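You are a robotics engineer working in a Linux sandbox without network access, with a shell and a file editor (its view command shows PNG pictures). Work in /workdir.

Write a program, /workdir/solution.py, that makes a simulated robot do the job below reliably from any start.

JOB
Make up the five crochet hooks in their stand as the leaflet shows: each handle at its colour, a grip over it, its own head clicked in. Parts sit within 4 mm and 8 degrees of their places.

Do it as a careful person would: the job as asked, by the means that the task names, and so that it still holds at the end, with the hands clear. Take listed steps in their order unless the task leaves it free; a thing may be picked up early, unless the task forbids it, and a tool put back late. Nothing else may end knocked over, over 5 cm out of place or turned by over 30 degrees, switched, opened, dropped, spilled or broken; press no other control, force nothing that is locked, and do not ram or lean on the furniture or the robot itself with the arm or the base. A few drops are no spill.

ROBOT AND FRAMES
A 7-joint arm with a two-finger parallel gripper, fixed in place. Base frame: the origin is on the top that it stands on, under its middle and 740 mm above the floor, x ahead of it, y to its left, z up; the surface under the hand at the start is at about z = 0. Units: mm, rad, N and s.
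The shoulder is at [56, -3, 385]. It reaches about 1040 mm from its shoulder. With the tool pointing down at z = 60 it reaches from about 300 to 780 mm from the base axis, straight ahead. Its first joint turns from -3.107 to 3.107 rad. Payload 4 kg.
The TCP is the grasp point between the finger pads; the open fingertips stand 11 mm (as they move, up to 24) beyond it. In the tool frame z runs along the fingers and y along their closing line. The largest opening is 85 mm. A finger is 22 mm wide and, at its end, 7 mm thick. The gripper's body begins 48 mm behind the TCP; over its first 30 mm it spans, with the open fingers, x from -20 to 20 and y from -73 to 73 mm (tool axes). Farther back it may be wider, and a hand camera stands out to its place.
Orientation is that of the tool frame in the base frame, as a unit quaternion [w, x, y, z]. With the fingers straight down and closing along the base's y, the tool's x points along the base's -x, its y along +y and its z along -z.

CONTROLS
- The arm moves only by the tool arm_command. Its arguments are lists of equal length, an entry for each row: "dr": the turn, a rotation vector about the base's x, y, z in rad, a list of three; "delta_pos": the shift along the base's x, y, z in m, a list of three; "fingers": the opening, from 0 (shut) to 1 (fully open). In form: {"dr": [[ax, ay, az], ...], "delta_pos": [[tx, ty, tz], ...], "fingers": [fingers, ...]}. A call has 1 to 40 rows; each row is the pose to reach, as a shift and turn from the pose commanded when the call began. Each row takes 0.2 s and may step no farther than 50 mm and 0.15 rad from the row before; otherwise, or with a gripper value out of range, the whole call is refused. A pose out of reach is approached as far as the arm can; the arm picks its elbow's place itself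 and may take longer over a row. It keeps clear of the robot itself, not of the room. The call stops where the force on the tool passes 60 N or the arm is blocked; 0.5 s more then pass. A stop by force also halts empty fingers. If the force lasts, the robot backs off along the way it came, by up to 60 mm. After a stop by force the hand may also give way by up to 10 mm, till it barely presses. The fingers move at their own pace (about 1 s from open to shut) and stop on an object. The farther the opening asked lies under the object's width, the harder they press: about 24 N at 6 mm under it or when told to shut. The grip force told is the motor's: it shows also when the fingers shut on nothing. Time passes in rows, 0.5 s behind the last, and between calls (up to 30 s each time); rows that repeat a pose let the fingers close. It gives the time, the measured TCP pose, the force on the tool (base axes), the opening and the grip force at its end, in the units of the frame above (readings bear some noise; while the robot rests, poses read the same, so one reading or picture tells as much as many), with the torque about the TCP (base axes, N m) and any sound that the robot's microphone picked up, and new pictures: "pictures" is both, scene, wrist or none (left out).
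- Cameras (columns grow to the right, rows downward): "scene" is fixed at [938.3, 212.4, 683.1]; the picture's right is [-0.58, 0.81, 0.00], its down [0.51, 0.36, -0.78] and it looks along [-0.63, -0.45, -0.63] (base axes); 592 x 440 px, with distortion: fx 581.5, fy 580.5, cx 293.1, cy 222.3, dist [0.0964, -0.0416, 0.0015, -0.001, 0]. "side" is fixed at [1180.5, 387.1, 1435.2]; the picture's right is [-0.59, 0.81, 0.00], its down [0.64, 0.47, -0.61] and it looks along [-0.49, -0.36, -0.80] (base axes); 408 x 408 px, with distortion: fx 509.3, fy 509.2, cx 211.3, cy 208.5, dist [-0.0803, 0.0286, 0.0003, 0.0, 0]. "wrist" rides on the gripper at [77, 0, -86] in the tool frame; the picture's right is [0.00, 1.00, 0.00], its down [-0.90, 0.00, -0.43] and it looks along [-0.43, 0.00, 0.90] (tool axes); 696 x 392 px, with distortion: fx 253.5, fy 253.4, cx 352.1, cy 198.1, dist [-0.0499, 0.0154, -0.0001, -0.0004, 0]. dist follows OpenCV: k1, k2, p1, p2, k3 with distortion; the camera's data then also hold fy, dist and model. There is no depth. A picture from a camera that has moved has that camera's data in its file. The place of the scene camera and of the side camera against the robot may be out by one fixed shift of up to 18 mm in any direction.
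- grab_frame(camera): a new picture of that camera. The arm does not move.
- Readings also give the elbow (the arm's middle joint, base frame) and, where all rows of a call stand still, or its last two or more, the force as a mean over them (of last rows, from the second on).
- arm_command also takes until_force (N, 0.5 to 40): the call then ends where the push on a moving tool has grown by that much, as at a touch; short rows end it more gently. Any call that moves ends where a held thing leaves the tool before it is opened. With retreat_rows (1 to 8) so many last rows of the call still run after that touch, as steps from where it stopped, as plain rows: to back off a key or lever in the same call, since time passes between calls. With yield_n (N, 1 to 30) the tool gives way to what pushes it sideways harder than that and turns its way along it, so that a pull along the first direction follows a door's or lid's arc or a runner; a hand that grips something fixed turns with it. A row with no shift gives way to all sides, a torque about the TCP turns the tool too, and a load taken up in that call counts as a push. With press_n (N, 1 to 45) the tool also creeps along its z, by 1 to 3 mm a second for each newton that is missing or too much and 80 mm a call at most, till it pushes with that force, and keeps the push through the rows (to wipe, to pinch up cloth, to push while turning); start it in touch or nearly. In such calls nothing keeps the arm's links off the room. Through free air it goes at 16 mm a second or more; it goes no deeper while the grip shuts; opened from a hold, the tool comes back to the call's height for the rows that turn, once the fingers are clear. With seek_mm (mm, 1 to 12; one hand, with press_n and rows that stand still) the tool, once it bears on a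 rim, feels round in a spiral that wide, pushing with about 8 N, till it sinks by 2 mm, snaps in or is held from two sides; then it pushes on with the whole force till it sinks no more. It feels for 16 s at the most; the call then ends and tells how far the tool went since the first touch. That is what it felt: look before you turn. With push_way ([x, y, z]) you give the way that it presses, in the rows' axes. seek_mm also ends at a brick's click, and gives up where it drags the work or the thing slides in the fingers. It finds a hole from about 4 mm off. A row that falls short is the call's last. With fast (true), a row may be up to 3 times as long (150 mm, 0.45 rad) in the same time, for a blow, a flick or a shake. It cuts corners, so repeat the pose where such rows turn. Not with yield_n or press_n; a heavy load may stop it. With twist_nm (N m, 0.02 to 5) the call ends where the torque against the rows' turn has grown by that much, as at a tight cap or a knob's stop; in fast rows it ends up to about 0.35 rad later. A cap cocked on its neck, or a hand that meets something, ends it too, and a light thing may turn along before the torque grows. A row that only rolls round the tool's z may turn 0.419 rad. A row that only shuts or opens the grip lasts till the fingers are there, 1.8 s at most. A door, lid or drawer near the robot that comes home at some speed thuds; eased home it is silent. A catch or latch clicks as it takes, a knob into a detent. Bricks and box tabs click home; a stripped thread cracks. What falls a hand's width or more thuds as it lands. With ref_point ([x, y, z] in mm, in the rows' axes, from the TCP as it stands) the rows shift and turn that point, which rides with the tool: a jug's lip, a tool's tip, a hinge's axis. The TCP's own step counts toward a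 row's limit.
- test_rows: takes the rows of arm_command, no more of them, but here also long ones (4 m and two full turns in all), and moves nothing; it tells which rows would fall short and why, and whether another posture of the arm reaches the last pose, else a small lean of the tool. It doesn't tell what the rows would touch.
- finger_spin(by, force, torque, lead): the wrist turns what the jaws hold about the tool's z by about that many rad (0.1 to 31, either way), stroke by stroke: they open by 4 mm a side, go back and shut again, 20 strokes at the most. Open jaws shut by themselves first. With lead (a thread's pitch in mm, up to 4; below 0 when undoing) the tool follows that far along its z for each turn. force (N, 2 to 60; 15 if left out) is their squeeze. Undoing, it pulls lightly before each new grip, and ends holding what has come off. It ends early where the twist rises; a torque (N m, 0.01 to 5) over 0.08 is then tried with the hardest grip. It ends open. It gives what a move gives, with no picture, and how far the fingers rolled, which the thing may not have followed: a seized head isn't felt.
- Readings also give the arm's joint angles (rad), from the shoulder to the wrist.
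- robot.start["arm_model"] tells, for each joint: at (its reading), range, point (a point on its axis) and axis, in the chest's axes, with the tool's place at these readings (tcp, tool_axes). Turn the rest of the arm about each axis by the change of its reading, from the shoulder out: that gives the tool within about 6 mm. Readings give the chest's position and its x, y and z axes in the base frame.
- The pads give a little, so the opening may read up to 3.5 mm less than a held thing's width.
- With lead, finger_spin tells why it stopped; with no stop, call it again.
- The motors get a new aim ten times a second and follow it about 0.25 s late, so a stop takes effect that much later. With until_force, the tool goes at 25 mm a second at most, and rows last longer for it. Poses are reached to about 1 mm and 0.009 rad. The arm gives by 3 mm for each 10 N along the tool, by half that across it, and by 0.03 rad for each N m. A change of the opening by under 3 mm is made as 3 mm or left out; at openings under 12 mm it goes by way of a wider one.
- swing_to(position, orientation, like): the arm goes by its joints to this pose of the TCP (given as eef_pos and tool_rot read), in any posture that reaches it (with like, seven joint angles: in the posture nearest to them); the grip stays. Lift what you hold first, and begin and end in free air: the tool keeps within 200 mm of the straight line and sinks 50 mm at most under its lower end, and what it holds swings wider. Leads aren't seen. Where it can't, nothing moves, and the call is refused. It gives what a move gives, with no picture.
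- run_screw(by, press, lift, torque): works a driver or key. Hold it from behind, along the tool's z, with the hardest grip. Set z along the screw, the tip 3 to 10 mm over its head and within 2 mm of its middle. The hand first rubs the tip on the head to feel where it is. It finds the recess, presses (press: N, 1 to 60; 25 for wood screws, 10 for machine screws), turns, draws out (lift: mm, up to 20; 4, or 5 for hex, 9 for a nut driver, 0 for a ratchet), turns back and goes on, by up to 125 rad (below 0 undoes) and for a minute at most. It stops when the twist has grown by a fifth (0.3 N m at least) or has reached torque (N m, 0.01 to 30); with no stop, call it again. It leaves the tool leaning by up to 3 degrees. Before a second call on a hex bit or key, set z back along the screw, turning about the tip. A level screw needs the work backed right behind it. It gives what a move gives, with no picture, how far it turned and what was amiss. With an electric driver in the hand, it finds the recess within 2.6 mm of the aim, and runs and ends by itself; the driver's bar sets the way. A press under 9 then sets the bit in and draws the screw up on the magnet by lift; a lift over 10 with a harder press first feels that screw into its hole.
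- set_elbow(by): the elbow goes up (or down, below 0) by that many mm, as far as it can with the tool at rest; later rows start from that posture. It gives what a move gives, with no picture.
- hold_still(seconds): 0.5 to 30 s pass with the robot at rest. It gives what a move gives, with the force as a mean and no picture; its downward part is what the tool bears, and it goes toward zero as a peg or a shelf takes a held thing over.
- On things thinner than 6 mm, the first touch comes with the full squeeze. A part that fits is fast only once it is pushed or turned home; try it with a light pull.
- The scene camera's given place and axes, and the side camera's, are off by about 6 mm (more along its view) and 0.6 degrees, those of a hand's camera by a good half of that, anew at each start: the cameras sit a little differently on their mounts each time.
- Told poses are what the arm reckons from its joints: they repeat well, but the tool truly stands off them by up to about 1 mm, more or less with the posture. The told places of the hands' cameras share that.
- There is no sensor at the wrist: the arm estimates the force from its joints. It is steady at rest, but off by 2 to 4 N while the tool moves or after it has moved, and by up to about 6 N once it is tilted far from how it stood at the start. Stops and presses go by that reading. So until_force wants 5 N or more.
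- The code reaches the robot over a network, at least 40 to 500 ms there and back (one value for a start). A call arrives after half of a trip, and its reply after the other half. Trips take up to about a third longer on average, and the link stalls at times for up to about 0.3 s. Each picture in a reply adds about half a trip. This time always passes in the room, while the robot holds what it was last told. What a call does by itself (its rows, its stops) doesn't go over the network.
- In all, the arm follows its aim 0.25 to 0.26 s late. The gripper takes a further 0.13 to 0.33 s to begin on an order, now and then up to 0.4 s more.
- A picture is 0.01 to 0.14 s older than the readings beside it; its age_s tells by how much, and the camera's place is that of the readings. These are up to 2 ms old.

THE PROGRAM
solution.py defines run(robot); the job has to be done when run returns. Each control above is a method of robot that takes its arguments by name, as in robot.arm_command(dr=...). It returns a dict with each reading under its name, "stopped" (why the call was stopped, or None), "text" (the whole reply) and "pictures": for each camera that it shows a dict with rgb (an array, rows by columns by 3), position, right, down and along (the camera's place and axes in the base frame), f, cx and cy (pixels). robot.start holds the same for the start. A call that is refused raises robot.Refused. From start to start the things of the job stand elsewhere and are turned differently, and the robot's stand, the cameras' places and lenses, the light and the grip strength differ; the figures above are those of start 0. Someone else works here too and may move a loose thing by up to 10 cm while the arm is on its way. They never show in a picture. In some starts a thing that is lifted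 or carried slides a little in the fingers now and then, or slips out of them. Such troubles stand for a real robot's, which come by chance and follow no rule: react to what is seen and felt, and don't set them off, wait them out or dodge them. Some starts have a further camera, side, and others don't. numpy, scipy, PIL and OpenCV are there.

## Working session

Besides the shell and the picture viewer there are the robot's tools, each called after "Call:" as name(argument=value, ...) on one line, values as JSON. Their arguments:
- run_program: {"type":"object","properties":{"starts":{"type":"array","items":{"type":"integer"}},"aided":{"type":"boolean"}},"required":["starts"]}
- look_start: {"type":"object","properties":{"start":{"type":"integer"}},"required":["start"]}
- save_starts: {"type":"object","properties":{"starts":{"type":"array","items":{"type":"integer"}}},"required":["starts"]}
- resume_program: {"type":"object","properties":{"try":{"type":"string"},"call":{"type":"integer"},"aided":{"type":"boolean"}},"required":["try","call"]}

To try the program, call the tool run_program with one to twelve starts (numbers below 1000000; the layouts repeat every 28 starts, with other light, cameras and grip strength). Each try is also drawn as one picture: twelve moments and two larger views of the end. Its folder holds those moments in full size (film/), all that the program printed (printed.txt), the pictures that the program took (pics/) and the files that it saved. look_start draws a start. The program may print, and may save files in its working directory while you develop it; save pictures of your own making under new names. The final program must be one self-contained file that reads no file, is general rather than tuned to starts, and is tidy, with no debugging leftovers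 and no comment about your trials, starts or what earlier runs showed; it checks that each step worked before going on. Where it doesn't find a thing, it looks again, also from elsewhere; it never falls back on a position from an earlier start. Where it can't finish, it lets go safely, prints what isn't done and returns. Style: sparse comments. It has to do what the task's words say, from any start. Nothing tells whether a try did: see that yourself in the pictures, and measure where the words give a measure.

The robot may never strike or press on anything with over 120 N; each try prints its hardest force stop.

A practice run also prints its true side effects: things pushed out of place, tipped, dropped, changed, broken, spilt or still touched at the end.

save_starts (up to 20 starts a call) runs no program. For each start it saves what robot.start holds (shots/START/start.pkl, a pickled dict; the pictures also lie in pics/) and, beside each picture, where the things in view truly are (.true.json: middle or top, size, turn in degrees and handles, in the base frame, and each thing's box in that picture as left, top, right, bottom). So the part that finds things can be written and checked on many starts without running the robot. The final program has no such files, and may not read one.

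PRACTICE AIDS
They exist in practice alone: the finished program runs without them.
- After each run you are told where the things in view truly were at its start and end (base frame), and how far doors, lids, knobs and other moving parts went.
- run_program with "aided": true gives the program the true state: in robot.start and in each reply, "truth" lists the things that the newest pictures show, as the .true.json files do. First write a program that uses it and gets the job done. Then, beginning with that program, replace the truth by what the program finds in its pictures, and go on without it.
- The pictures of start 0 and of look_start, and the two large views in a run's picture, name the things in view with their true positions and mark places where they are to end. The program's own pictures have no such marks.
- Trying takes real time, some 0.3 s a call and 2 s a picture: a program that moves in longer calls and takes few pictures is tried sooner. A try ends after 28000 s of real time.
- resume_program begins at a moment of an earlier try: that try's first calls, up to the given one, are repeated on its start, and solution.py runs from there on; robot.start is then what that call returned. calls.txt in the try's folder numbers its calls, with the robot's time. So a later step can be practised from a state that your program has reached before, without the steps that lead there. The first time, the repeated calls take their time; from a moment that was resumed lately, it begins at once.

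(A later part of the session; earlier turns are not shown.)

```bash
cd /workdir && wc -l src/*.py && cat src/d_job.py
```

```text
  287 src/a_base.py
  482 src/b_see.py
  184 src/c_move.py
  770 src/d_job.py
   31 src/dev.py
 1754 total


# ---------------------------------------------------------------- the job

LOOKOUT, PAD, TOO_COSTLY = 310.0, 6.0, 12.0
# Per kind: the foot's height in its rack, in the finished hook and when only dropped into it, how deep it goes in,
# the opening that holds it, and the likeness that needs no nearer look.
# A grip that is squeezed flat won't go over a handle.
KINDS = dict(handle=dict(racked=6, fitted=12, dropped=12, depth=22, hold=0, sure=0.5),
             grip=dict(racked=0, fitted=58.3, dropped=58.3, depth=39.7, hold=18, sure=0.42),
             head=dict(racked=10, fitted=86, dropped=93.3, depth=12, hold=0, sure=0.6))
# Ways to come at a part: the fingers' skew to a lying part, their play round it, and what that costs.
# A handle or grip that is taken askew turns straight as the fingers close; a round head does not.
STYLES = ((0, 16, 0), (0, 7, 1.5), (0.3, 22, 1.5), (-0.3, 22, 1.5), (0.6, 34, 3), (-0.6, 34, 3))
# The levels at which a fallen part may rest, and whether it stands there.
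FALLS = (((0, 7, 14, RACK_TOP), False), ((STAND[2],), False), ((0, RACK_TOP, STAND[2]), True))
# Where to try next after a miss, from the measured place: ahead of the hand and to its side.
TRIES = ((0, 0), (0, 0), (2, 0), (-2, 0), (0, 1.6), (0, -1.6), (4, 0), (-4, 0), (6, 0), (-6, 0))


def slant(frames):
    """The cost of holding the tool away from straight down."""
    angle = np.arccos(np.clip(-frames[..., 2, 2], -1, 1))
    return angle + 0.9 * angle ** 2


class Job:
    def __init__(self, robot):
        self.arm, self.fix = Arm(robot), np.zeros(6)
        self.stand = self.leaflet = self.view = None
        self.held, self.taken_at, self.setbacks = None, None, 0
        self.racks, self.fitted, self.loose, self.ruled_out, self.failed_grasps = {}, set(), [], [], []

    # ---- what is where

    def in_hook(self, kind, k, colour=None, state="fitted"):
        foot = at(carry(self.stand, HOLES)[k], KINDS[kind][state])
        return Part(kind, colour or ("black" if kind == "grip" else COLOURS[k]), foot, sunk=STAND[2] - foot[2] + 1)

    def open_hooks(self, kind):
        """The hooks that are ready for a part of this kind."""
        under = list(itertools.takewhile(kind.__ne__, KINDS))
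        return [k for k in range(5) if (kind, k) not in self.fitted and all((u, k) in self.fitted for u in under)]

    def parts(self, but_at=None):
        """The known parts, but for those at a place."""
        parts = self.loose + [self.in_hook(*key) for key in self.fitted]
        return [part for part in parts if but_at is None or level_distance(part.middle, but_at) > 6]

    def boxes(self):
        return list(self.racks.values()) + ([] if self.stand is None else [(*self.stand, *STAND)])

    def wedge(self):
        return [] if self.leaflet is None else [leaflet_wedge(self.leaflet)]

    def room(self, but_at=None):
        posts = [post for part in self.parts(but_at) for post in part.posts()
                 if but_at is None or level_distance(post, but_at) < 170]
        return Room(posts, self.boxes(), self.leaflet)

    def balls(self, gap):
        balls = hand_balls(gap)
        return balls if self.held is None else np.r_[balls, self.held.balls()]

    def hidden(self, view, parts, point=None):
        """The pixels in which the hand, what it holds or other things may hide what is at a point, or the stand."""
        solids = []
        if point is not None:
            parts = [p for p in parts if level_distance(p.middle, view.place) < level_distance(point, view.place) + 5]
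            solids = [block(*box) for box in self.boxes()] + self.wedge()
            solids = [solid for solid in solids if view.may_hide(solid, point)]
        if self.held is not None:
            parts = parts + [self.held.moved(*view.tool())]
        return np.maximum(view.hand_mask(), view.masked(solids + [solid for p in parts for solid in p.solids()], 2))

    # ---- looking round

    def look(self, p=None, frame=None):
        down = p is not None and p[2] < self.arm.p[2] - 5
        if self.arm.move(p, frame, picture=True, **(dict(until_force=12) if down else {})):
            raise Trouble("the hand was stopped on its way")
        self.view = View(self.arm.reply["pictures"]["wrist"], self.fix, self.arm.gap)
        keepview(self)  # DEV
        return self.view

    def look_from(self, xy, z, heading):
        """A picture from the handiest pose near the one asked for."""
        shoulder = self.arm.model.shoulder
        out = at(xy, 0) - at(shoulder, 0)
        aim = at(shoulder + unit(out) * np.clip(np.linalg.norm(out), 300, 680), z)
        inward, swerve = grid(span(120, 20), span(0.6, 0.15)).T
        places, frames = aim - inward[:, None] * unit(out), tool_frame(heading + swerve, 0 * swerve)
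        room, balls = self.room(), self.balls(self.arm.opening)
        if self.stand is not None and self.racks:
            room.boxes.append((*self.stand, 115, 12, 160))
        cost = self.arm.strain(places, frames, [0]) + abs(inward) / 40 + 3 * abs(swerve)
        cost[room.clearance(balls, places, frames) < 12] = np.inf
        for k in np.argsort(cost)[:3]:
            if np.isfinite(cost[k]):
                with contextlib.suppress(Trouble):
                    self.arm.travel(places[k], frames[k], room, balls)
                    return [self.look()]
        return []

    def stand_axes(self):
        """Along the stand away from the robot, across it away from the leaflet, and the latter's heading."""
        along = about(2, self.stand[2])[:, 0]
        along = along * np.sign(along @ (at(self.stand, 0) - self.arm.model.shoulder))
        across = np.cross(UP, along)
        if self.leaflet is not None and across @ about(2, self.leaflet[2])[:, 1] > 0:
            across = -across
        return along, across, np.arctan2(across[1], across[0])

    def spot_stand(self, views):
        """Finds the stand roughly, leaving out its drawings on the leaflet once that is known."""
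        found = [find_stand(view, np.maximum(view.hand_mask(), view.masked(self.wedge(), 0))) for view in views]
        found = [f for f in found if f[1] > 0.33 and (self.stand is None or level_distance(f[0], self.stand) < 160)]
        if found:
            self.stand = max(found, key=lambda f: f[1])[0]
        return bool(found)

    def find_stand_again(self):
        views = self.look_at(self.stand)
        if not self.spot_stand(views):
            views += self.tour()
            if not self.spot_stand(views):
                raise Trouble("the stand is nowhere to be seen")
        self.stand = fit_stand(views, self.stand, [self.hidden(view, self.parts()) for view in views])[0]
        log("stand again", self.stand)  # DEV

    def begin(self):
        """Finds the stand and the leaflet, learns how the hand's camera sits, and finds the parts."""
        arm = self.arm
        first = [View(picture, gap=arm.gap if name == "wrist" else None)
                 for name, picture in arm.reply["pictures"].items()]
        arm.opening = 0
        arm.move(at(arm.p, max(arm.p[2], LOOKOUT)))
        ahead = arm.model.bearing(arm.p)
        for bearing in ahead + np.array([0, 0.8, -0.8, 1.6, -1.6, 2.4, -2.4, np.pi]):
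            if self.spot_stand(first):
                break
            first += self.look_from(arm.model.shoulder + 520 * about(2, bearing)[:, 0], LOOKOUT + 60, bearing)
        if self.stand is None:
            raise Trouble("the stand is nowhere to be seen")
        leaflet, score = find_leaflet(first, leaflet_guesses(self.stand))
        self.leaflet = leaflet if score > 0.3 else None
        views = self.tour()
        if not self.spot_stand(views):
            raise Trouble("the stand is nowhere to be seen")
        self.fix, self.stand = calibrate(views, self.stand)
        self.spot_leaflet(views)
        heading = self.stand_axes()[2]
        for z, swerve in ((190, np.pi), (190, np.pi / 2), (190, 0), (140, 0)):
            views += self.look_from(self.stand, z, heading + swerve)
        self.fix, self.stand = calibrate(views, self.stand)
        log("calibrated", self.fix[:3], np.degrees(self.fix[3:]), self.stand, self.leaflet)  # DEV
        self.take_stock(views)

    def look_round(self, near=None):
        """Finds everything anew, with a nearer look at one place."""
        self.arm.opening = self.arm.opening if self.held else 0
        views = self.tour()
        if self.spot_stand(views):
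            self.stand = fit_stand(views, self.stand, [self.hidden(v, self.parts()) for v in views])[0]
        if near is not None:
            views += self.look_at(near)
        self.check_hooks(views)
        self.take_stock(views)

    def look_at(self, xy, heights=(230, LOOKOUT)):
        """Pictures of a place from two sides, each from the first of the heights that is free."""
        headings = self.stand_axes()[2] + np.array([np.pi, 0])
        return [view for heading in headings
                for view in next(filter(None, (self.look_from(xy, z, heading) for z in heights)), [])]

    def tour(self):
        along, across, heading = self.stand_axes()
        stops = ((0, 0, 0), (170, 110, 0), (-170, 110, np.pi), (0, 0, np.pi))
        views = [view for u, v, swerve in stops
                 for view in self.look_from(at(self.stand, 0) + u * along + v * across, LOOKOUT, heading + swerve)]
< truncated lines 224-514 >
...      seat, handle = self.in_hook(kind, k).foot, self.in_hook("handle", k)
        if kind == "handle":
            return seat
        others = self.parts(seat)
        if kind == "grip":
            handle = self.close_in(handle, view, others, 4.5)
        else:
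            grip = self.close_in(self.in_hook("grip", k), view, others, 4.5)
            top = handle.point(handle.top) if grip is None else grip.point(grip.top)
            guess = Part("handle", handle.colour, at(top, handle.foot[2]), sunk=84)
            mask = self.hidden(view, others, top)
            handle, share = fit_part(guess, [view], [mask], (1.5, 1.5, 0.1, 0.001, 0.001))
            log("top share %.2f" % share, handle.point(86) - top)  # DEV
            show(self, view, handle, mask)  # DEV
            handle = handle if share > 0.3 else grip and guess
        log("handle top at", handle and handle.point(86) - seat)  # DEV
        return handle and at(handle.point(handle.top), seat[2])

    def viewpoint(self, mouth, frame):
        """A place near the opening from which the held part doesn't hide it."""
        ring, over = circle(0, 9)[:, 0] + mouth, mouth - frame @ self.held.foot
        ahead = unit(np.cross(frame[:, 1], UP))
        room, balls, best = self.room(mouth), self.balls(self.arm.gap), []
        for rise, aside in grid((24, 36, 50), (0, 15, -15, 30, -30, 45, -45)):
            p = over + rise * UP + aside * ahead
            view = self.view.imagined(p, frame, self.fix, self.arm.gap)
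            covered = sample(self.hidden(view, []), view.project(ring), 1.0).mean()
            tight = room.clearance(balls, p, frame) < 6 or np.isinf(self.arm.strain(p[None], frame[None], [0])[0])
            best.append((100 * covered + 0.3 * rise + 0.4 * abs(aside) + 1000 * tight, len(best), p))
        return min(best)[2]

    def line_up(self, k):
        """Brings the held part over its place and measures both; gives the TCP's pose with the part seated."""
        arm, kind = self.arm, self.held.kind
        for just_seen in (False, True):
            frames, costs = self.placings(self.held, k)
            if np.isinf(costs.min()):
                raise Trouble(f"there is no way to fit {self.held} as it is held")
            frame = frames[np.argmin(costs + 0.15 * (3 - np.sum(frames * arm.frame, (1, 2))))]
            mouth = self.in_hook(kind, k).point(KINDS[kind]["depth"])
            near = self.viewpoint(mouth, frame)
            high = at(near, max(near[2] + 20, 125 - (frame @ self.held.foot)[2]))
            if level_distance(arm.p, near) > 55 or np.sum(frame * arm.frame) < 2.9:
                arm.travel(high, frame, self.room(), self.balls(arm.gap))
            self.check_grasp()
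            if self.see_stand(self.look(at(high, max(high[2], arm.p[2])), frame)) or just_seen:
                break
            self.find_stand_again()
        first, view = self.view, self.look(near)
        self.see_held([first, view])
        self.see_stand(view)
        seat = self.see_seat(view, kind, k)
        if seat is None:
            raise Trouble(f"the {COLOURS[k]} handle is not in its place")
        frame = upright(UP, frame[:, 1]) @ self.held.frame.T
        return seat - frame @ self.held.foot, frame

    def push(self, p, force):
        """Goes down to p; tells how far the tool stays above it."""
        self.arm.move(p, step=2, rest=2, until_force=force)
        return self.arm.here[2] - p[2]

    def insert(self, p, frame):
        """One try to put the held part in, with the TCP at p; tells whether it went in."""
        arm, kind = self.arm, self.held.kind
        depth = KINDS[kind]["depth"]
        arm.move(at(p, max(arm.p[2], p[2] + depth + 5)), frame)
        if arm.move(p + (depth + 5) * UP, rest=1, until_force=10):
            return False
        lag = self.push(p + (depth - dict(handle=6, grip=7, head=4)[kind]) * UP, 12)
        log("ENTER", kind, "lag %.1f" % lag)  # DEV
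        if lag > dict(handle=2.7, grip=1.6, head=1.7)[kind] and not self.clicked():
            return False
        if kind == "head":
            self.click(p)
            return True
        # A grip that has missed is pushed up through the light hold without much force.
        if kind == "grip" and self.see_held([self.look()]) > 3.5:
            return False
        short = self.push(p - 2 * UP, 14) - 2
        log("HOME", kind, "short %.1f" % short)  # DEV
        return short < depth / 2

    def clicked(self):
        return "snap" in self.arm.heard

    def click(self, p):
        """Pushes a head on until it clicks. The arm gives way, so it is sent beyond p."""
        for beyond in (7, 11, 15, 19):
            if not self.clicked():
                self.push(p - beyond * UP, 30)
                log("HOME head", "short %.1f" % (self.arm.here[2] - p[2]), self.arm.heard)  # DEV

    def fit(self, k):
        """Puts the part that was just taken into hook k, and lets go of it."""
        arm, kind = self.arm, self.held.kind
        part, foot = self.in_hook(kind, k), self.held.moved(arm.p, arm.frame).foot
        arm.heard = ""
        # A head whose pin is in already would pull the whole hook out if it were lifted.
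        if kind == "head" and level_distance(foot, part.foot) < 4 and foot[2] < KINDS[kind]["dropped"] + 3:
            p = arm.p + (part.foot[2] - foot[2]) * UP
            self.click(p)
        else:
            self.lift()
            p = self.bring_in(k)
        arm.move(at(p, arm.here[2] + 0.5))
        self.let_go()
        if kind == "head" and not self.clicked():
            raise Trouble(f"{part} has not clicked in")
        self.fitted.add((kind, k))
        found = self.close_in(part, self.look(arm.p + 50 * UP), self.parts(part.foot), 3)
        log("FITTED", kind, k, found and found.middle - part.middle)  # DEV
        if found is None or level_distance(found.middle, part.middle) > 4:
            raise Trouble(f"{part} does not show in its place")
        self.failed_grasps.pop()

    def bring_in(self, k):
        """Tries at and round the measured place until the held part goes in; gives the TCP's place for that."""
        arm, kind = self.arm, self.held.kind
        for aside in TRIES[:4] if kind == "grip" else TRIES:
            p, frame = self.line_up(k)
            p = p + upright(UP, frame[:, 1]) @ at(aside, 0)
            if self.insert(p, frame):
                return p
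            self.check_grasp()
            log("MISS", kind, k)  # DEV
            arm.move(at(p, max(arm.here[2], p[2] + KINDS[kind]["depth"]) + 12), step=10)
        raise Trouble(f"{self.held} does not go into its place")

    def let_go(self):
        self.arm.fingers(self.held.width + 11)
        self.held = None
        self.arm.move(self.arm.p + 20 * UP, step=10)

    def put_back(self):
        """Sets what the hand holds down where it was taken, or else as low as can be where it is."""
        arm, (p, frame) = self.arm, self.taken_at
        try:
            arm.travel(p + 120 * UP, frame, self.room(), self.balls(arm.gap))
        except Trouble:
            way = arm.p - np.arange(0, arm.p[2] + 100, 2)[:, None] * UP
            p = way[np.argmax(self.room().clearance(self.balls(arm.gap), way, arm.frame) < 2)]
        arm.move(p, rest=1, until_force=8)
        self.let_go()
        arm.move(arm.p + 100 * UP)

    def back_off(self):
        arm = self.arm
        if self.held is not None and not self.holding():
            self.held = None
        if self.held is None and arm.opening < 20:
            arm.fingers(max(arm.gap + 10, 20))
        arm.move(at(arm.p, max(arm.p[2], min(arm.p[2] + 130, 260))), step=20)
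        if self.held is not None:
            self.put_back()

    # ---- freeing a part that can't be taken as it lies

    def set_aside(self, ways, k):
        """Takes a part in any way and lays it down in the open, to be taken anew; tells where."""
        self.take(ways)
        self.lift()
        arm, room, options = self.arm, self.room(), []
        spots = carry(self.stand, grid(span(260, 20), span(100, 20), [15]))
        scope = np.minimum(room.clearance(POINT, spots, floor=-100), 70) - 0.1 * abs(np.hypot(*spots.T[:2]) - 500)
        for _ in range(4):
            spot = spots[scope.argmax()]
            scope[np.linalg.norm(spots - spot, axis=1) < 70] = -np.inf
            for frame in about(2, np.arange(0, 2 * np.pi, np.pi / 6)) @ arm.frame:
                part = self.held.moved(np.zeros(3), frame)
                part = part.moved(at(spot - part.middle, 0.5 - np.min(part.balls() @ (0, 0, 1, -1))))
                p = self.grasp_point(part, frame)
                cost = self.cost(p[None], frame[None], hand_balls(arm.gap, 11), room, (0, 60, 120))[0]
                if np.isfinite(cost) and room.clearance(part.balls(), np.zeros(3), floor=-100) > 5:
                    options += [(cost + way[0], p, frame) for way in self.grasps(part.taken_by(0), k)[:1]]
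        if options:
            self.taken_at = min(options, key=lambda option: option[0])[1:]
        log("ASIDE", self.held, len(options), self.taken_at[0], min([o[0] for o in options] + [99]))  # DEV
        self.put_back()
        return self.taken_at[0]

    def ways_out(self, part):
        """The ways along and across a lying part, each with how far it has to go to be taken; the nearest first."""
        room, balls = self.room(part.middle), part.balls()
        ways = dict(enumerate(directions(0, np.arctan2(part.axis[1], part.axis[0]) + np.arange(4) * np.pi / 2)))
        for distance in range(10, 200, 10):
            for n, way in list(ways.items()):
                if room.clearance(balls, distance * way + 2 * UP) < -2:
                    del ways[n]
                elif self.any_grasps(part.moved(distance * way)):
                    yield ways.pop(n), distance

    @staticmethod
    def shoves(part, way, distance):
        """Strokes of the shut fingertips that push a part from behind, as their starts, tool frames and shifts."""
        headings = np.arctan2(way[1], way[0]) + np.arange(4) * np.pi / 2
        heading, tilt, aside = grid(headings, span(0.84, 0.14), span(7, 3.5)).T
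        frames, rear = tool_frame(heading, tilt), -part.radius
        if abs(way @ part.axis) > 0.5:
            rear = min((part.point(h) - part.middle) @ way for h in (0, BULK[part.kind][-1][1]))
        facing = way @ frames
        back = abs(facing) @ (11, 7.5, 0) + 4 + 2 * part.radius * np.maximum(-facing[:, 2], 0) / np.cos(tilt)
        rise = 3.5 - part.radius + 11 * abs(np.sin(tilt))
        tips = part.middle + np.c_[rear - back, aside, rise] @ np.array([way, np.cross(UP, way), UP])
        return tips - tip_reach(0) * frames[..., 2], frames, np.tile(min(distance + 14, 70) * way, (len(tilt), 1))

    @staticmethod
    def rolls(part, way):
        """The like, for strokes that press on a part and roll it."""
        headings = np.arctan2(way[1], way[0]) + np.array([0, np.pi])
        heading, tilt, lead = grid(headings, span(0.42, 0.07), range(-7, 9, 3)).T
        frames = tool_frame(heading, tilt)
        down = frames[..., 2]
        ahead = unit(way - (down @ way)[:, None] * down)
        starts = part.point(20) - (part.radius + tip_reach(0)) * down - lead[:, None] * ahead
        return starts - 2.5 * UP, frames, (lead[:, None] + 10) * (way + ahead)

    def stroke(self, part):
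        """The best stroke that brings a lying part nearer to the open, or None."""
        room, balls, options = self.room(part.middle), hand_balls(0), []
        for way, distance in self.ways_out(part):
            strokes = [self.shoves(part, way, distance)]
            if abs(way @ part.axis) < 0.5:
                strokes.append(self.rolls(part, way))
            for starts, frames, shifts in strokes:
                cost = np.max([self.cost(starts + share * shifts, frames, balls, room, (0, 60))
                               for share in np.linspace(0, 1, 5)], 0)
                cost += slant(frames) + distance * (0.5 / np.linalg.norm(shifts, axis=1) + 0.03)
                n = cost.argmin()
                if np.isfinite(cost[n]):
                    options.append((cost[n], starts[n], frames[n], shifts[n]))
        return min(options, key=lambda option: option[0])[1:] if options else None

    def nudge(self, part):
        """Moves a lying part toward the open; tells about where it is then."""
        arm, stroke = self.arm, None if part.stands else self.stroke(part)
        log("ROLL", part, part.middle, part.axis, stroke and (stroke[0], stroke[2], np.degrees(np.arcsin(stroke[1][2, 0]))))  # DEV
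        if stroke is None:
            raise Trouble(f"{part} can't be got at")
        start, frame, shift = stroke
        arm.opening = 0
        arm.travel(start + 100 * UP, frame, self.room(), self.balls(0))
        if arm.move(start + 9 * UP, rest=1, until_force=12):
            raise Trouble(f"the hand met something on its way to {part}")
        self.push(start, 9)
        arm.move(arm.p + shift, step=3, rest=2, until_force=14)
        arm.move(arm.p + 100 * UP)
        self.loose.remove(part)
        return part.middle + shift / 2

    # ---- all of it

    def missing(self):
        return [(kind, k) for kind in KINDS for k in range(5) if (kind, k) not in self.fitted]

    def advance(self, kind):
        """Fits the part of a kind that is easiest to take, or else frees one; tells whether one was fitted."""
        parts = list(self.next_parts(kind))
        if not parts:
            raise Trouble(f"a {kind} is nowhere to be seen")
        options = [(ways, k) for part, k in parts if (ways := self.grasps(part, k))]
        if options:
            ways, k = min(options, key=lambda option: option[0][0][0])
            self.take(ways)
            self.fit(k)
            return True
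        part, k = parts[self.setbacks % len(parts)]
        ways = self.any_grasps(part)
        place = self.set_aside(ways, k) if ways else self.nudge(part)
        self.find_fallen(self.look_at(place) or self.tour())
        return False

    def work(self):
        self.begin()
        for _ in range(120):
            if not self.missing():
                self.look_round()
            if not self.missing() or self.setbacks >= 24:
                return
            self.arm.lost_at = None
            try:
                self.setbacks = 0 if self.advance(self.missing()[0][0]) else self.setbacks + 1
            except Trouble as trouble:
                log("TROUBLE", trouble)  # DEV
                print(f"Looking round again: {trouble}.")
                self.setbacks += 3
                near = self.arm.here if self.arm.lost_at is None else self.arm.lost_at
                self.back_off()
                self.look_round(near)


def run(robot):
    job = Job(robot)
    try:
        job.work()
    except (Trouble, robot.Refused) as trouble:
        print("Stopped:", trouble)
        job.back_off()
    for kind, k in job.missing():
        print(f"Not done: the {kind} of the {COLOURS[k]} hook.")
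```

```bash
cd /workdir && sed -n 170,470p src/d_job.py
```

```text
    def look_at(self, xy, heights=(230, LOOKOUT)):
        """Pictures of a place from two sides, each from the first of the heights that is free."""
        headings = self.stand_axes()[2] + np.array([np.pi, 0])
        return [view for heading in headings
                for view in next(filter(None, (self.look_from(xy, z, heading) for z in heights)), [])]

    def tour(self):
        along, across, heading = self.stand_axes()
        stops = ((0, 0, 0), (170, 110, 0), (-170, 110, np.pi), (0, 0, np.pi))
        views = [view for u, v, swerve in stops
                 for view in self.look_from(at(self.stand, 0) + u * along + v * across, LOOKOUT, heading + swerve)]
        if not views:
            raise Trouble("the hand's camera can't be brought over the stand")
        return views

    def spot_leaflet(self, views):
        guesses = leaflet_guesses(self.stand)
        if self.leaflet is not None:
            views = views + self.look_from(carry(self.leaflet, [(0, -20, 0)])[0], LOOKOUT, self.leaflet[2] + np.pi / 2)
            guesses = self.leaflet + grid(span(30, 10), span(30, 10), span(0.08, 0.04))
        leaflet, score = find_leaflet(views, guesses)
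        log("leaflet", self.leaflet, leaflet, score)  # DEV
        if score > 0.4:
            self.leaflet = leaflet

    def search(self, kind, colour, views, count, levels, standing):
        """The best places for a part that stands or lies at one of some levels, over all the top round the stand."""
        part = Part(kind, colour, (0, 0, 0))
        solids = [solid for other in self.parts() for solid in other.solids()] + self.wedge()
        if max(levels) < STAND[2]:
            solids.append(block(*self.stand, *STAND))
        elif colour in COLOURS:
            solids.append(carry(self.stand, LABELS[COLOURS.index(colour)] + grid([-19, 19], [-10, 10], [0])))
        masks = [np.maximum(view.hand_mask(), view.masked(solids, 0)) for view in views]
        if standing:
            height, axes, spread = part.centre, UP[None], (4, 4, 0.01, 0.01, 0.01)
        else:
            height, spread = part.radius, (3, 4, 4, 0.15, 0.15)
            axes = about(2, np.arange(0, np.pi if kind == "grip" else 2 * np.pi, np.pi / 12))[..., 0]
        places = grid(span(600, 4), span(600, 4), np.add(levels, height))
        places = places[np.hypot(*places.T[:2]) < 600] + at(self.stand, 0)
        free = self.room().clearance(POINT, places)
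        guesses = candidates(part, places[(free > 3) & (free < height + 16)], axes, views, masks, count + 4)
        found = [fit_part(guess, views, masks, spread, (3, 2, 2)) for guess in guesses]
        found = [(share * best_shift(guess, views, masks, 0)[1], guess) for guess, share in found]
        log("search", kind, colour, levels, standing, [(round(float(s), 2), p.middle.round().tolist()) for s, p in found if s > 0.2])  # DEV
        return sorted(found, key=lambda f: -f[0])

    def examine(self, part):
        """A fallen part's pose from near pictures, or None. After some setbacks a faint likeness will do."""
        views = self.look_at(part.middle, (130, 190, 230, LOOKOUT))
        masks = [self.hidden(view, self.parts(), part.middle) for view in views]
        found, score = fit_fallen(part, views, masks) if views else (part, 0)
        log("examine", part, "share %.2f score %.2f" % (score, score), found.middle, found.axis)  # DEV
        for view, mask in zip(views, masks): show(self, view, found, mask)  # DEV
        if score > (0.2 if self.setbacks < 6 else 0.1):
            return found
        self.ruled_out.append(part.middle)
        return None

    def wanted(self):
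        """The parts that are neither fitted nor found, as (kind, colour, how many)."""
        known = [(part.kind, part.colour) for part in self.parts()]
        needs = [(kind, colour, 1) for kind in ("handle", "head") for colour in COLOURS] + [("grip", "black", 5)]
        return [(kind, colour, n - known.count((kind, colour))) for kind, colour, n in needs
                if n > known.count((kind, colour))]

    def take_stock(self, views):
        """Finds the loose parts; while some are missing, looks from farther round the stand."""
        along, across, heading = self.stand_axes()
        farther = [(-300, -60), (300, -60), (-150, 280), (250, 280), (-450, 120), (450, 120), (0, -120)]
        self.loose, self.ruled_out = [], []
        while True:
            self.find_loose(views)
            if not self.wanted() or not farther:
                return
            u, v = farther.pop(0)
            place = at(self.stand, 0) + u * along + v * across
            views = views + self.look_from(place, LOOKOUT, heading + np.pi * (v < 0))

    def find_loose(self, views):
        """Looks for the wanted parts as they were laid out, then in the hooks, then wherever they may have fallen."""
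        doubtful = []
        for kind, colour, count in self.wanted():
            for score, part in self.search(kind, colour, views, count, [KINDS[kind]["racked"]], True)[:count]:
                if score > KINDS[kind]["sure"] and self.may_be_racked(part):
                    self.loose.append(part)
                else:
                    doubtful.append((score, part))
            self.note_rack(kind)
        for kind, colour, count in self.wanted():
            dropped = [self.in_hook(kind, k, colour, "dropped") for k in self.open_hooks(kind)]
            self.loose += [part for part in dropped if self.shows(part, views) > 0.5][:count]
        self.find_fallen(views, doubtful)

    def find_fallen(self, views, doubtful=()):
        for kind, colour, count in self.wanted():
            found = [f for f in doubtful if (f[1].kind, f[1].colour) == (kind, colour)]
            found += [f for fall in FALLS for f in self.search(kind, colour, views, count, *fall)]
            faintest = 0.25 if kind == "grip" else 0.16
            guesses = [part for score, part in sorted(found, key=lambda f: -f[0])
                       if score > faintest and all(np.linalg.norm(part.middle - place) > 6 for place in self.ruled_out)]
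            for guess in guesses[:count + 2]:
                if count and all(np.linalg.norm(guess.middle - part.middle) > 15 for part in self.loose):
                    part = self.examine(guess)
                    self.loose += [part] if part else []
                    count -= bool(part)
            self.note_rack(kind)
        log("missing", self.wanted())  # DEV

    def may_be_racked(self, part):
        if part.kind not in self.racks:
            return True
        x, y, yaw, *half, _ = self.racks[part.kind]
        return (abs((part.foot - (x, y, 0)) @ about(2, yaw))[:2] < np.subtract(half, 14)).all()

    def note_rack(self, kind):
        xy = np.array([part.foot[:2] for part in self.loose if part.kind == kind and part.stands])
        if kind != "grip" and len(xy) == 5:
            _, sizes, ways = np.linalg.svd(xy - xy.mean(0))
            if sizes[1] < 6:
                self.racks[kind] = (*xy.mean(0), np.arctan2(ways[0, 1], ways[0, 0]), 125, 26, RACK_TOP)

    def shows(self, part, views):
        """How well the pictures show a part in a hook. From straight above, a handle's top looks like a head."""
        views = [view for view in views if unit(view.place - part.middle)[2] < 0.975] or views
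        score = best_shift(part, views, [self.hidden(view, self.parts(part.foot), part.middle) for view in views], 3)[1]
        log("check", part, part.foot, "%.2f" % score)  # DEV
        return score

    def check_hooks(self, views):
        """Forgets, from the top down, the fitted parts that the pictures don't show in their places."""
        for k in range(5):
            for kind in [kind for kind in reversed(KINDS) if (kind, k) in self.fitted]:
                if self.shows(self.in_hook(kind, k), views) > 0.3:
                    break
                self.fitted.remove((kind, k))

    # ---- taking a part

    def cost(self, places, frames, balls, room, rises):
        cost = self.arm.strain(places, frames, rises)
        open_ = np.flatnonzero(np.isfinite(cost))
        if len(open_):
            free = room.clearance(balls, places[open_], frames[open_])
            cost[open_] += np.where(free > 2, 4 * ramp(free, 7, 2) + ramp(free, 25, 5) ** 2, np.inf)
        return cost

    def grasp_point(self, part, frames):
        """Where the TCP goes to take a part, for an array of tool frames.

        The fingertips stay clear of the part's lower end, which has to go into its place, and of what it lies on.
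        """
        def extent(way):
            return PAD * (frames[..., 2] @ way) + 11 * abs(frames[..., 0] @ way) + 1.5

        lowest = -np.inf if part.grasp else part.profile[0, 0]
        point = part.point(np.maximum(part.grasp_height, lowest + extent(-part.axis))[..., None])
        rise = 0 if part.stands else np.maximum(extent(-UP) - np.minimum(part.radius, point[..., 2]), 0)[..., None]
        return point + rise * UP - (tip_reach(part.width) - PAD) * frames[..., 2]

    def placings(self, held, k):
        """The tool frames that hold a part upright over its hook, and what each costs."""
        frames = about(2, np.arange(0, 2 * np.pi, np.pi / 24)) @ held.frame.T
        foot = self.in_hook(held.kind, k).foot
        balls = hand_balls(held.width, 10)
        return frames, self.cost(foot - frames @ held.foot, frames, balls, self.room(foot), (0, 45, 90))

    def grasps(self, part, k=None):
        """The ways to take a part, and to fit it to hook k, cheapest first, as (cost, part, tool frame, opening)."""
        room, onward, ways = self.room(part.middle), {}, []
        ends = [part] if part.stands or part.kind != "grip" else [part, part.pointing(-part.axis).taken_by(part.grasp)]
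        square = part.stands or (part.kind == "head" and k is not None)
        for (skew, play, extra), end in itertools.product(STYLES[:2] if square else STYLES, ends):
            if any(way[0] < extra + 1.5 for way in ways):
                break
            headings = np.arange(0, 2 * np.pi, np.pi / 24 if part.stands else np.pi)
            headings += 0 if part.stands else np.arctan2(end.axis[1], end.axis[0]) + skew
            frames = tool_frame(*grid(headings, np.radians(span(66, 6))).T)
            places = self.grasp_point(end, frames)
            cost = self.cost(places, frames, hand_balls(part.width, play), room, (0, 60, 120)) + slant(frames) + extra
            for middle, frame in self.failed_grasps:
                if np.linalg.norm(middle - part.middle) < 8:
                    cost += 1 + 1.5 * ramp(np.sum(frames * frame, (1, 2)), 2, 3)
            for n in np.flatnonzero(cost < cost.min() + 5):
                axis = frames[n].T @ end.axis
                key = round(np.arctan2(axis[0], axis[2]), 1)
                if key not in onward:
                    held = self.in_hand(end, places[n], frames[n])
                    camera_under = held.axis[0] < -0.6
                    onward[key] = 0 if k is None else self.placings(held, k)[1].min() + slant(held.frame) + camera_under
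                ways.append((cost[n] + onward[key], end, frames[n], part.width + play))
        return sorted((way for way in ways if way[0] < TOO_COSTLY), key=lambda way: way[0])[:30:3]

    def any_grasps(self, part):
        """The ways to take a part by any place, cheapest first."""
        ways = []
        for grasp in range(1 if part.stands else len(SHAPES[part.kind]["grasps"])):
            ways += [(cost + 0.3 * grasp, *rest) for cost, *rest in self.grasps(part.taken_by(grasp))]
        return sorted(ways, key=lambda way: way[0])

    @staticmethod
    def in_hand(part, p, frame):
        """A part as the closed fingers will hold it, in the tool frame."""
        axis = unit(frame.T @ part.axis * (1, 0, 1))
        foot = frame.T @ (part.point(part.grasp_height) - p) * (1, 0, 1) - part.grasp_height * axis
        return Part(part.kind, part.colour, foot, upright(axis, np.array([0, 1.0, 0])), grasp=part.grasp)

    def close_in(self, part, view, others, radius):
        """A part's place anew from a near picture, or None where it isn't about there."""
        mask = self.hidden(view, others, part.middle)
        shift, score = best_shift(part, [view], [mask], radius)
        lean = 0.015 if part.kind == "handle" else 0.003
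        spread = (3, 3, 0.2, lean, lean) if part.stands else (0.3, 3, 3, 0.1, 0.01)
        fits = [fit_part(guess, [view], [mask], spread, (6, 4, 3, 2, 2)) for guess in (part, part.moved(shift))]
        found, share = max(fits, key=lambda f: f[1])
        log("close_in", part, "score %.2f share %.2f" % (score, share), found.middle - part.middle, np.degrees(found.axis[:2]))  # DEV
        show(self, view, found, mask)  # DEV
        return found if min(score, share) > 0.15 and score * share > 0.1 else None

    def next_parts(self, kind):
        """The loose parts of a kind that can be fitted now, each with its hook."""
        for part in self.loose:
            hooks = [k for k in self.open_hooks(kind) if part.kind == kind and part.colour in ("black", COLOURS[k])]
            if hooks:
                yield part, min(hooks, key=lambda k: level_distance(self.in_hook(kind, k).foot, part.foot))

    def take(self, ways):
        """Closes the fingers on a part, in the first of the ways that is in reach."""
        arm = self.arm
        for _, part, frame, opening in ways:
            with contextlib.suppress(Trouble):
                arm.travel(self.grasp_point(part, frame) + 120 * UP, frame, self.room(), self.balls(arm.opening))
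                log("GRASP", part, part.grasp or "", part.middle, "cost %.2f tilt %.0f opening %.0f" % (_, np.degrees(np.arcsin(frame[2, 0])), opening))  # DEV
                if arm.can_reach(self.grasp_point(part, frame)):
                    break
        else:
            raise Trouble(f"{part} is out of reach")
        self.failed_grasps.append((part.middle, frame))
        arm.opening = opening
        others, found = self.parts(part.middle), part
        for rise, radius in ((120, 18), (40, 6)):
            found = self.close_in(found, self.look(self.grasp_point(found, frame) + rise * UP), others, radius)
            if found is None:
                raise Trouble(f"{part} is no longer where it was")
        p = self.grasp_point(found, frame)
        if arm.move(p, rest=1, until_force=12):
            raise Trouble(f"the hand met something on its way to {part}")
        for _ in range(3):
            arm.fingers(KINDS[part.kind]["hold"])
            arm.move(rest=2)
            log("closed", arm.gap, arm.reply["gripper_force"])  # DEV
            if arm.gap < part.width + 1 or arm.reply["gripper_force"] > 2:
                break
            arm.fingers(opening - 3)
        if arm.gap > part.width + (6 if part.kind == "handle" else 2):
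            arm.fingers(opening)
            raise Trouble(f"the fingers did not close well on {part}")
        self.loose = [other for other in self.loose if other in others]
        self.held, self.taken_at, arm.lost_at = self.in_hand(found, p, frame), (p, frame), None
        self.check_grasp()

    def lift(self):
        self.arm.move(self.arm.p + 25 * UP, step=8)
        self.arm.move(self.arm.p + 95 * UP)
        self.check_grasp()

    def holding(self):
        if self.held.kind == "grip":
            return self.arm.reply["gripper_force"] > 1.2 or self.arm.gap > KINDS["grip"]["hold"] + 0.6
        return self.arm.gap > self.held.width - 5

    def check_grasp(self):
        if not self.holding():
            part, self.held = self.held, None
            raise Trouble(f"{part} is not in the hand")

    # ---- fitting a part

    def see_held(self, views):
        """Follows the held part where it has slid in the fingers; tells how far up that was."""
        self.check_grasp()
        slid = slide(self.held, views)
        self.held = self.held.moved(slid * self.held.axis)
        return slid

    def see_stand(self, view):
        """Follows a small shift of the stand in a near picture; tells whether it can be where it was."""
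        hidden = self.hidden(view, self.parts())
        pose, share = fit_stand([view], self.stand, [hidden])
        in_sight, agreeing = labels_seen(view, pose, hidden)
        log("stand", "labels %.2f share %.2f sight %.2f" % (agreeing, share, in_sight), (pose - self.stand) * (1, 1, 57.3))  # DEV
        if in_sight < 0.15:
            return True
        if share < 0.5 or agreeing < 0.35 or abs(carry(pose, HOLES) - carry(self.stand, HOLES)).max() > 4:
            return False
        self.stand = pose
        return True

    def see_seat(self, view, kind, k):
        """Where the part's foot has to go, from the handle that takes it; or None."""
```

```bash
cd /workdir && ls -d */ | head -50; ls runs 2>/dev/null | tail -5; cat st.py | head -60
```

```text
pics/
runs/
shots/
src/
src_bak_014/
src_bak_023/
src_bak_028/
src_bak_029/
src_bak_030/
start0/
v/
036_start1041
036_start1071
036_start1091
036_start83
036_start88
"""st.py GLOB : margins from logs"""
import sys,glob,re,numpy as np,collections
S=collections.defaultdict(list)
for r in sorted(sum((glob.glob('/workdir/runs/'+g) for g in sys.argv[1:]),[])):
    last=None
    for l in open(r+'/log.txt'):
        w=l.split()
        if not w: continue
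        if w[0] in('TROUBLE','MISS','refused','look_from','examine','DROP','GIVEUP') or l.startswith(('no way','stand again')) or (w[0]=='missing' and w[1]!='[]'): print(r.split('/')[-1],l.strip()[:170])
        if w[0]=='ENTER': S['enter '+w[1]].append(float(w[3]))
        if w[0]=='HOME' and w[1]!='head': S['home '+w[1]].append(float(w[3]))
        if w[0]=='closed' and float(w[1])>17: S['grip gap'].append(float(w[1])); S['grip force'].append(float(w[2]))
        if w[0]=='check': S['check '+(w[3] if w[1]=='the' else 'grip')].append(float(w[-1]))
        if w[0]=='close_in':
            m=re.search(r'(handle|grip|head) score (\S+) share (\S+)',l); S['score '+m[1]].append(float(m[2])); S['share '+m[1]].append(float(m[3]))
        if w[0]=='stand' and w[1]=='labels': S['labels'].append(float(w[2])); S['stand share'].append(float(w[4]))
        if w[0]=='FITTED' and '[' in l: S['fitted '+w[1]].append(np.hypot(*map(float,re.findall(r'-?\d+\.\d*',l.split('[')[1])[:2])))
        if w[0]=='slide' and float(w[2])>max(float(w[4])+0.45+0.03*abs(float(w[1])),1.7): S['slides'].append(float(w[1]))
        if w[0]=='GRASP': S['cost'].append(float(re.search(r'cost (\S+)',l)[1]))
for k in sorted(S): print('%-13s n=%3d'%(k,len(S[k])),np.percentile(S[k],[0,5,50,95,100]).round(2))
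```

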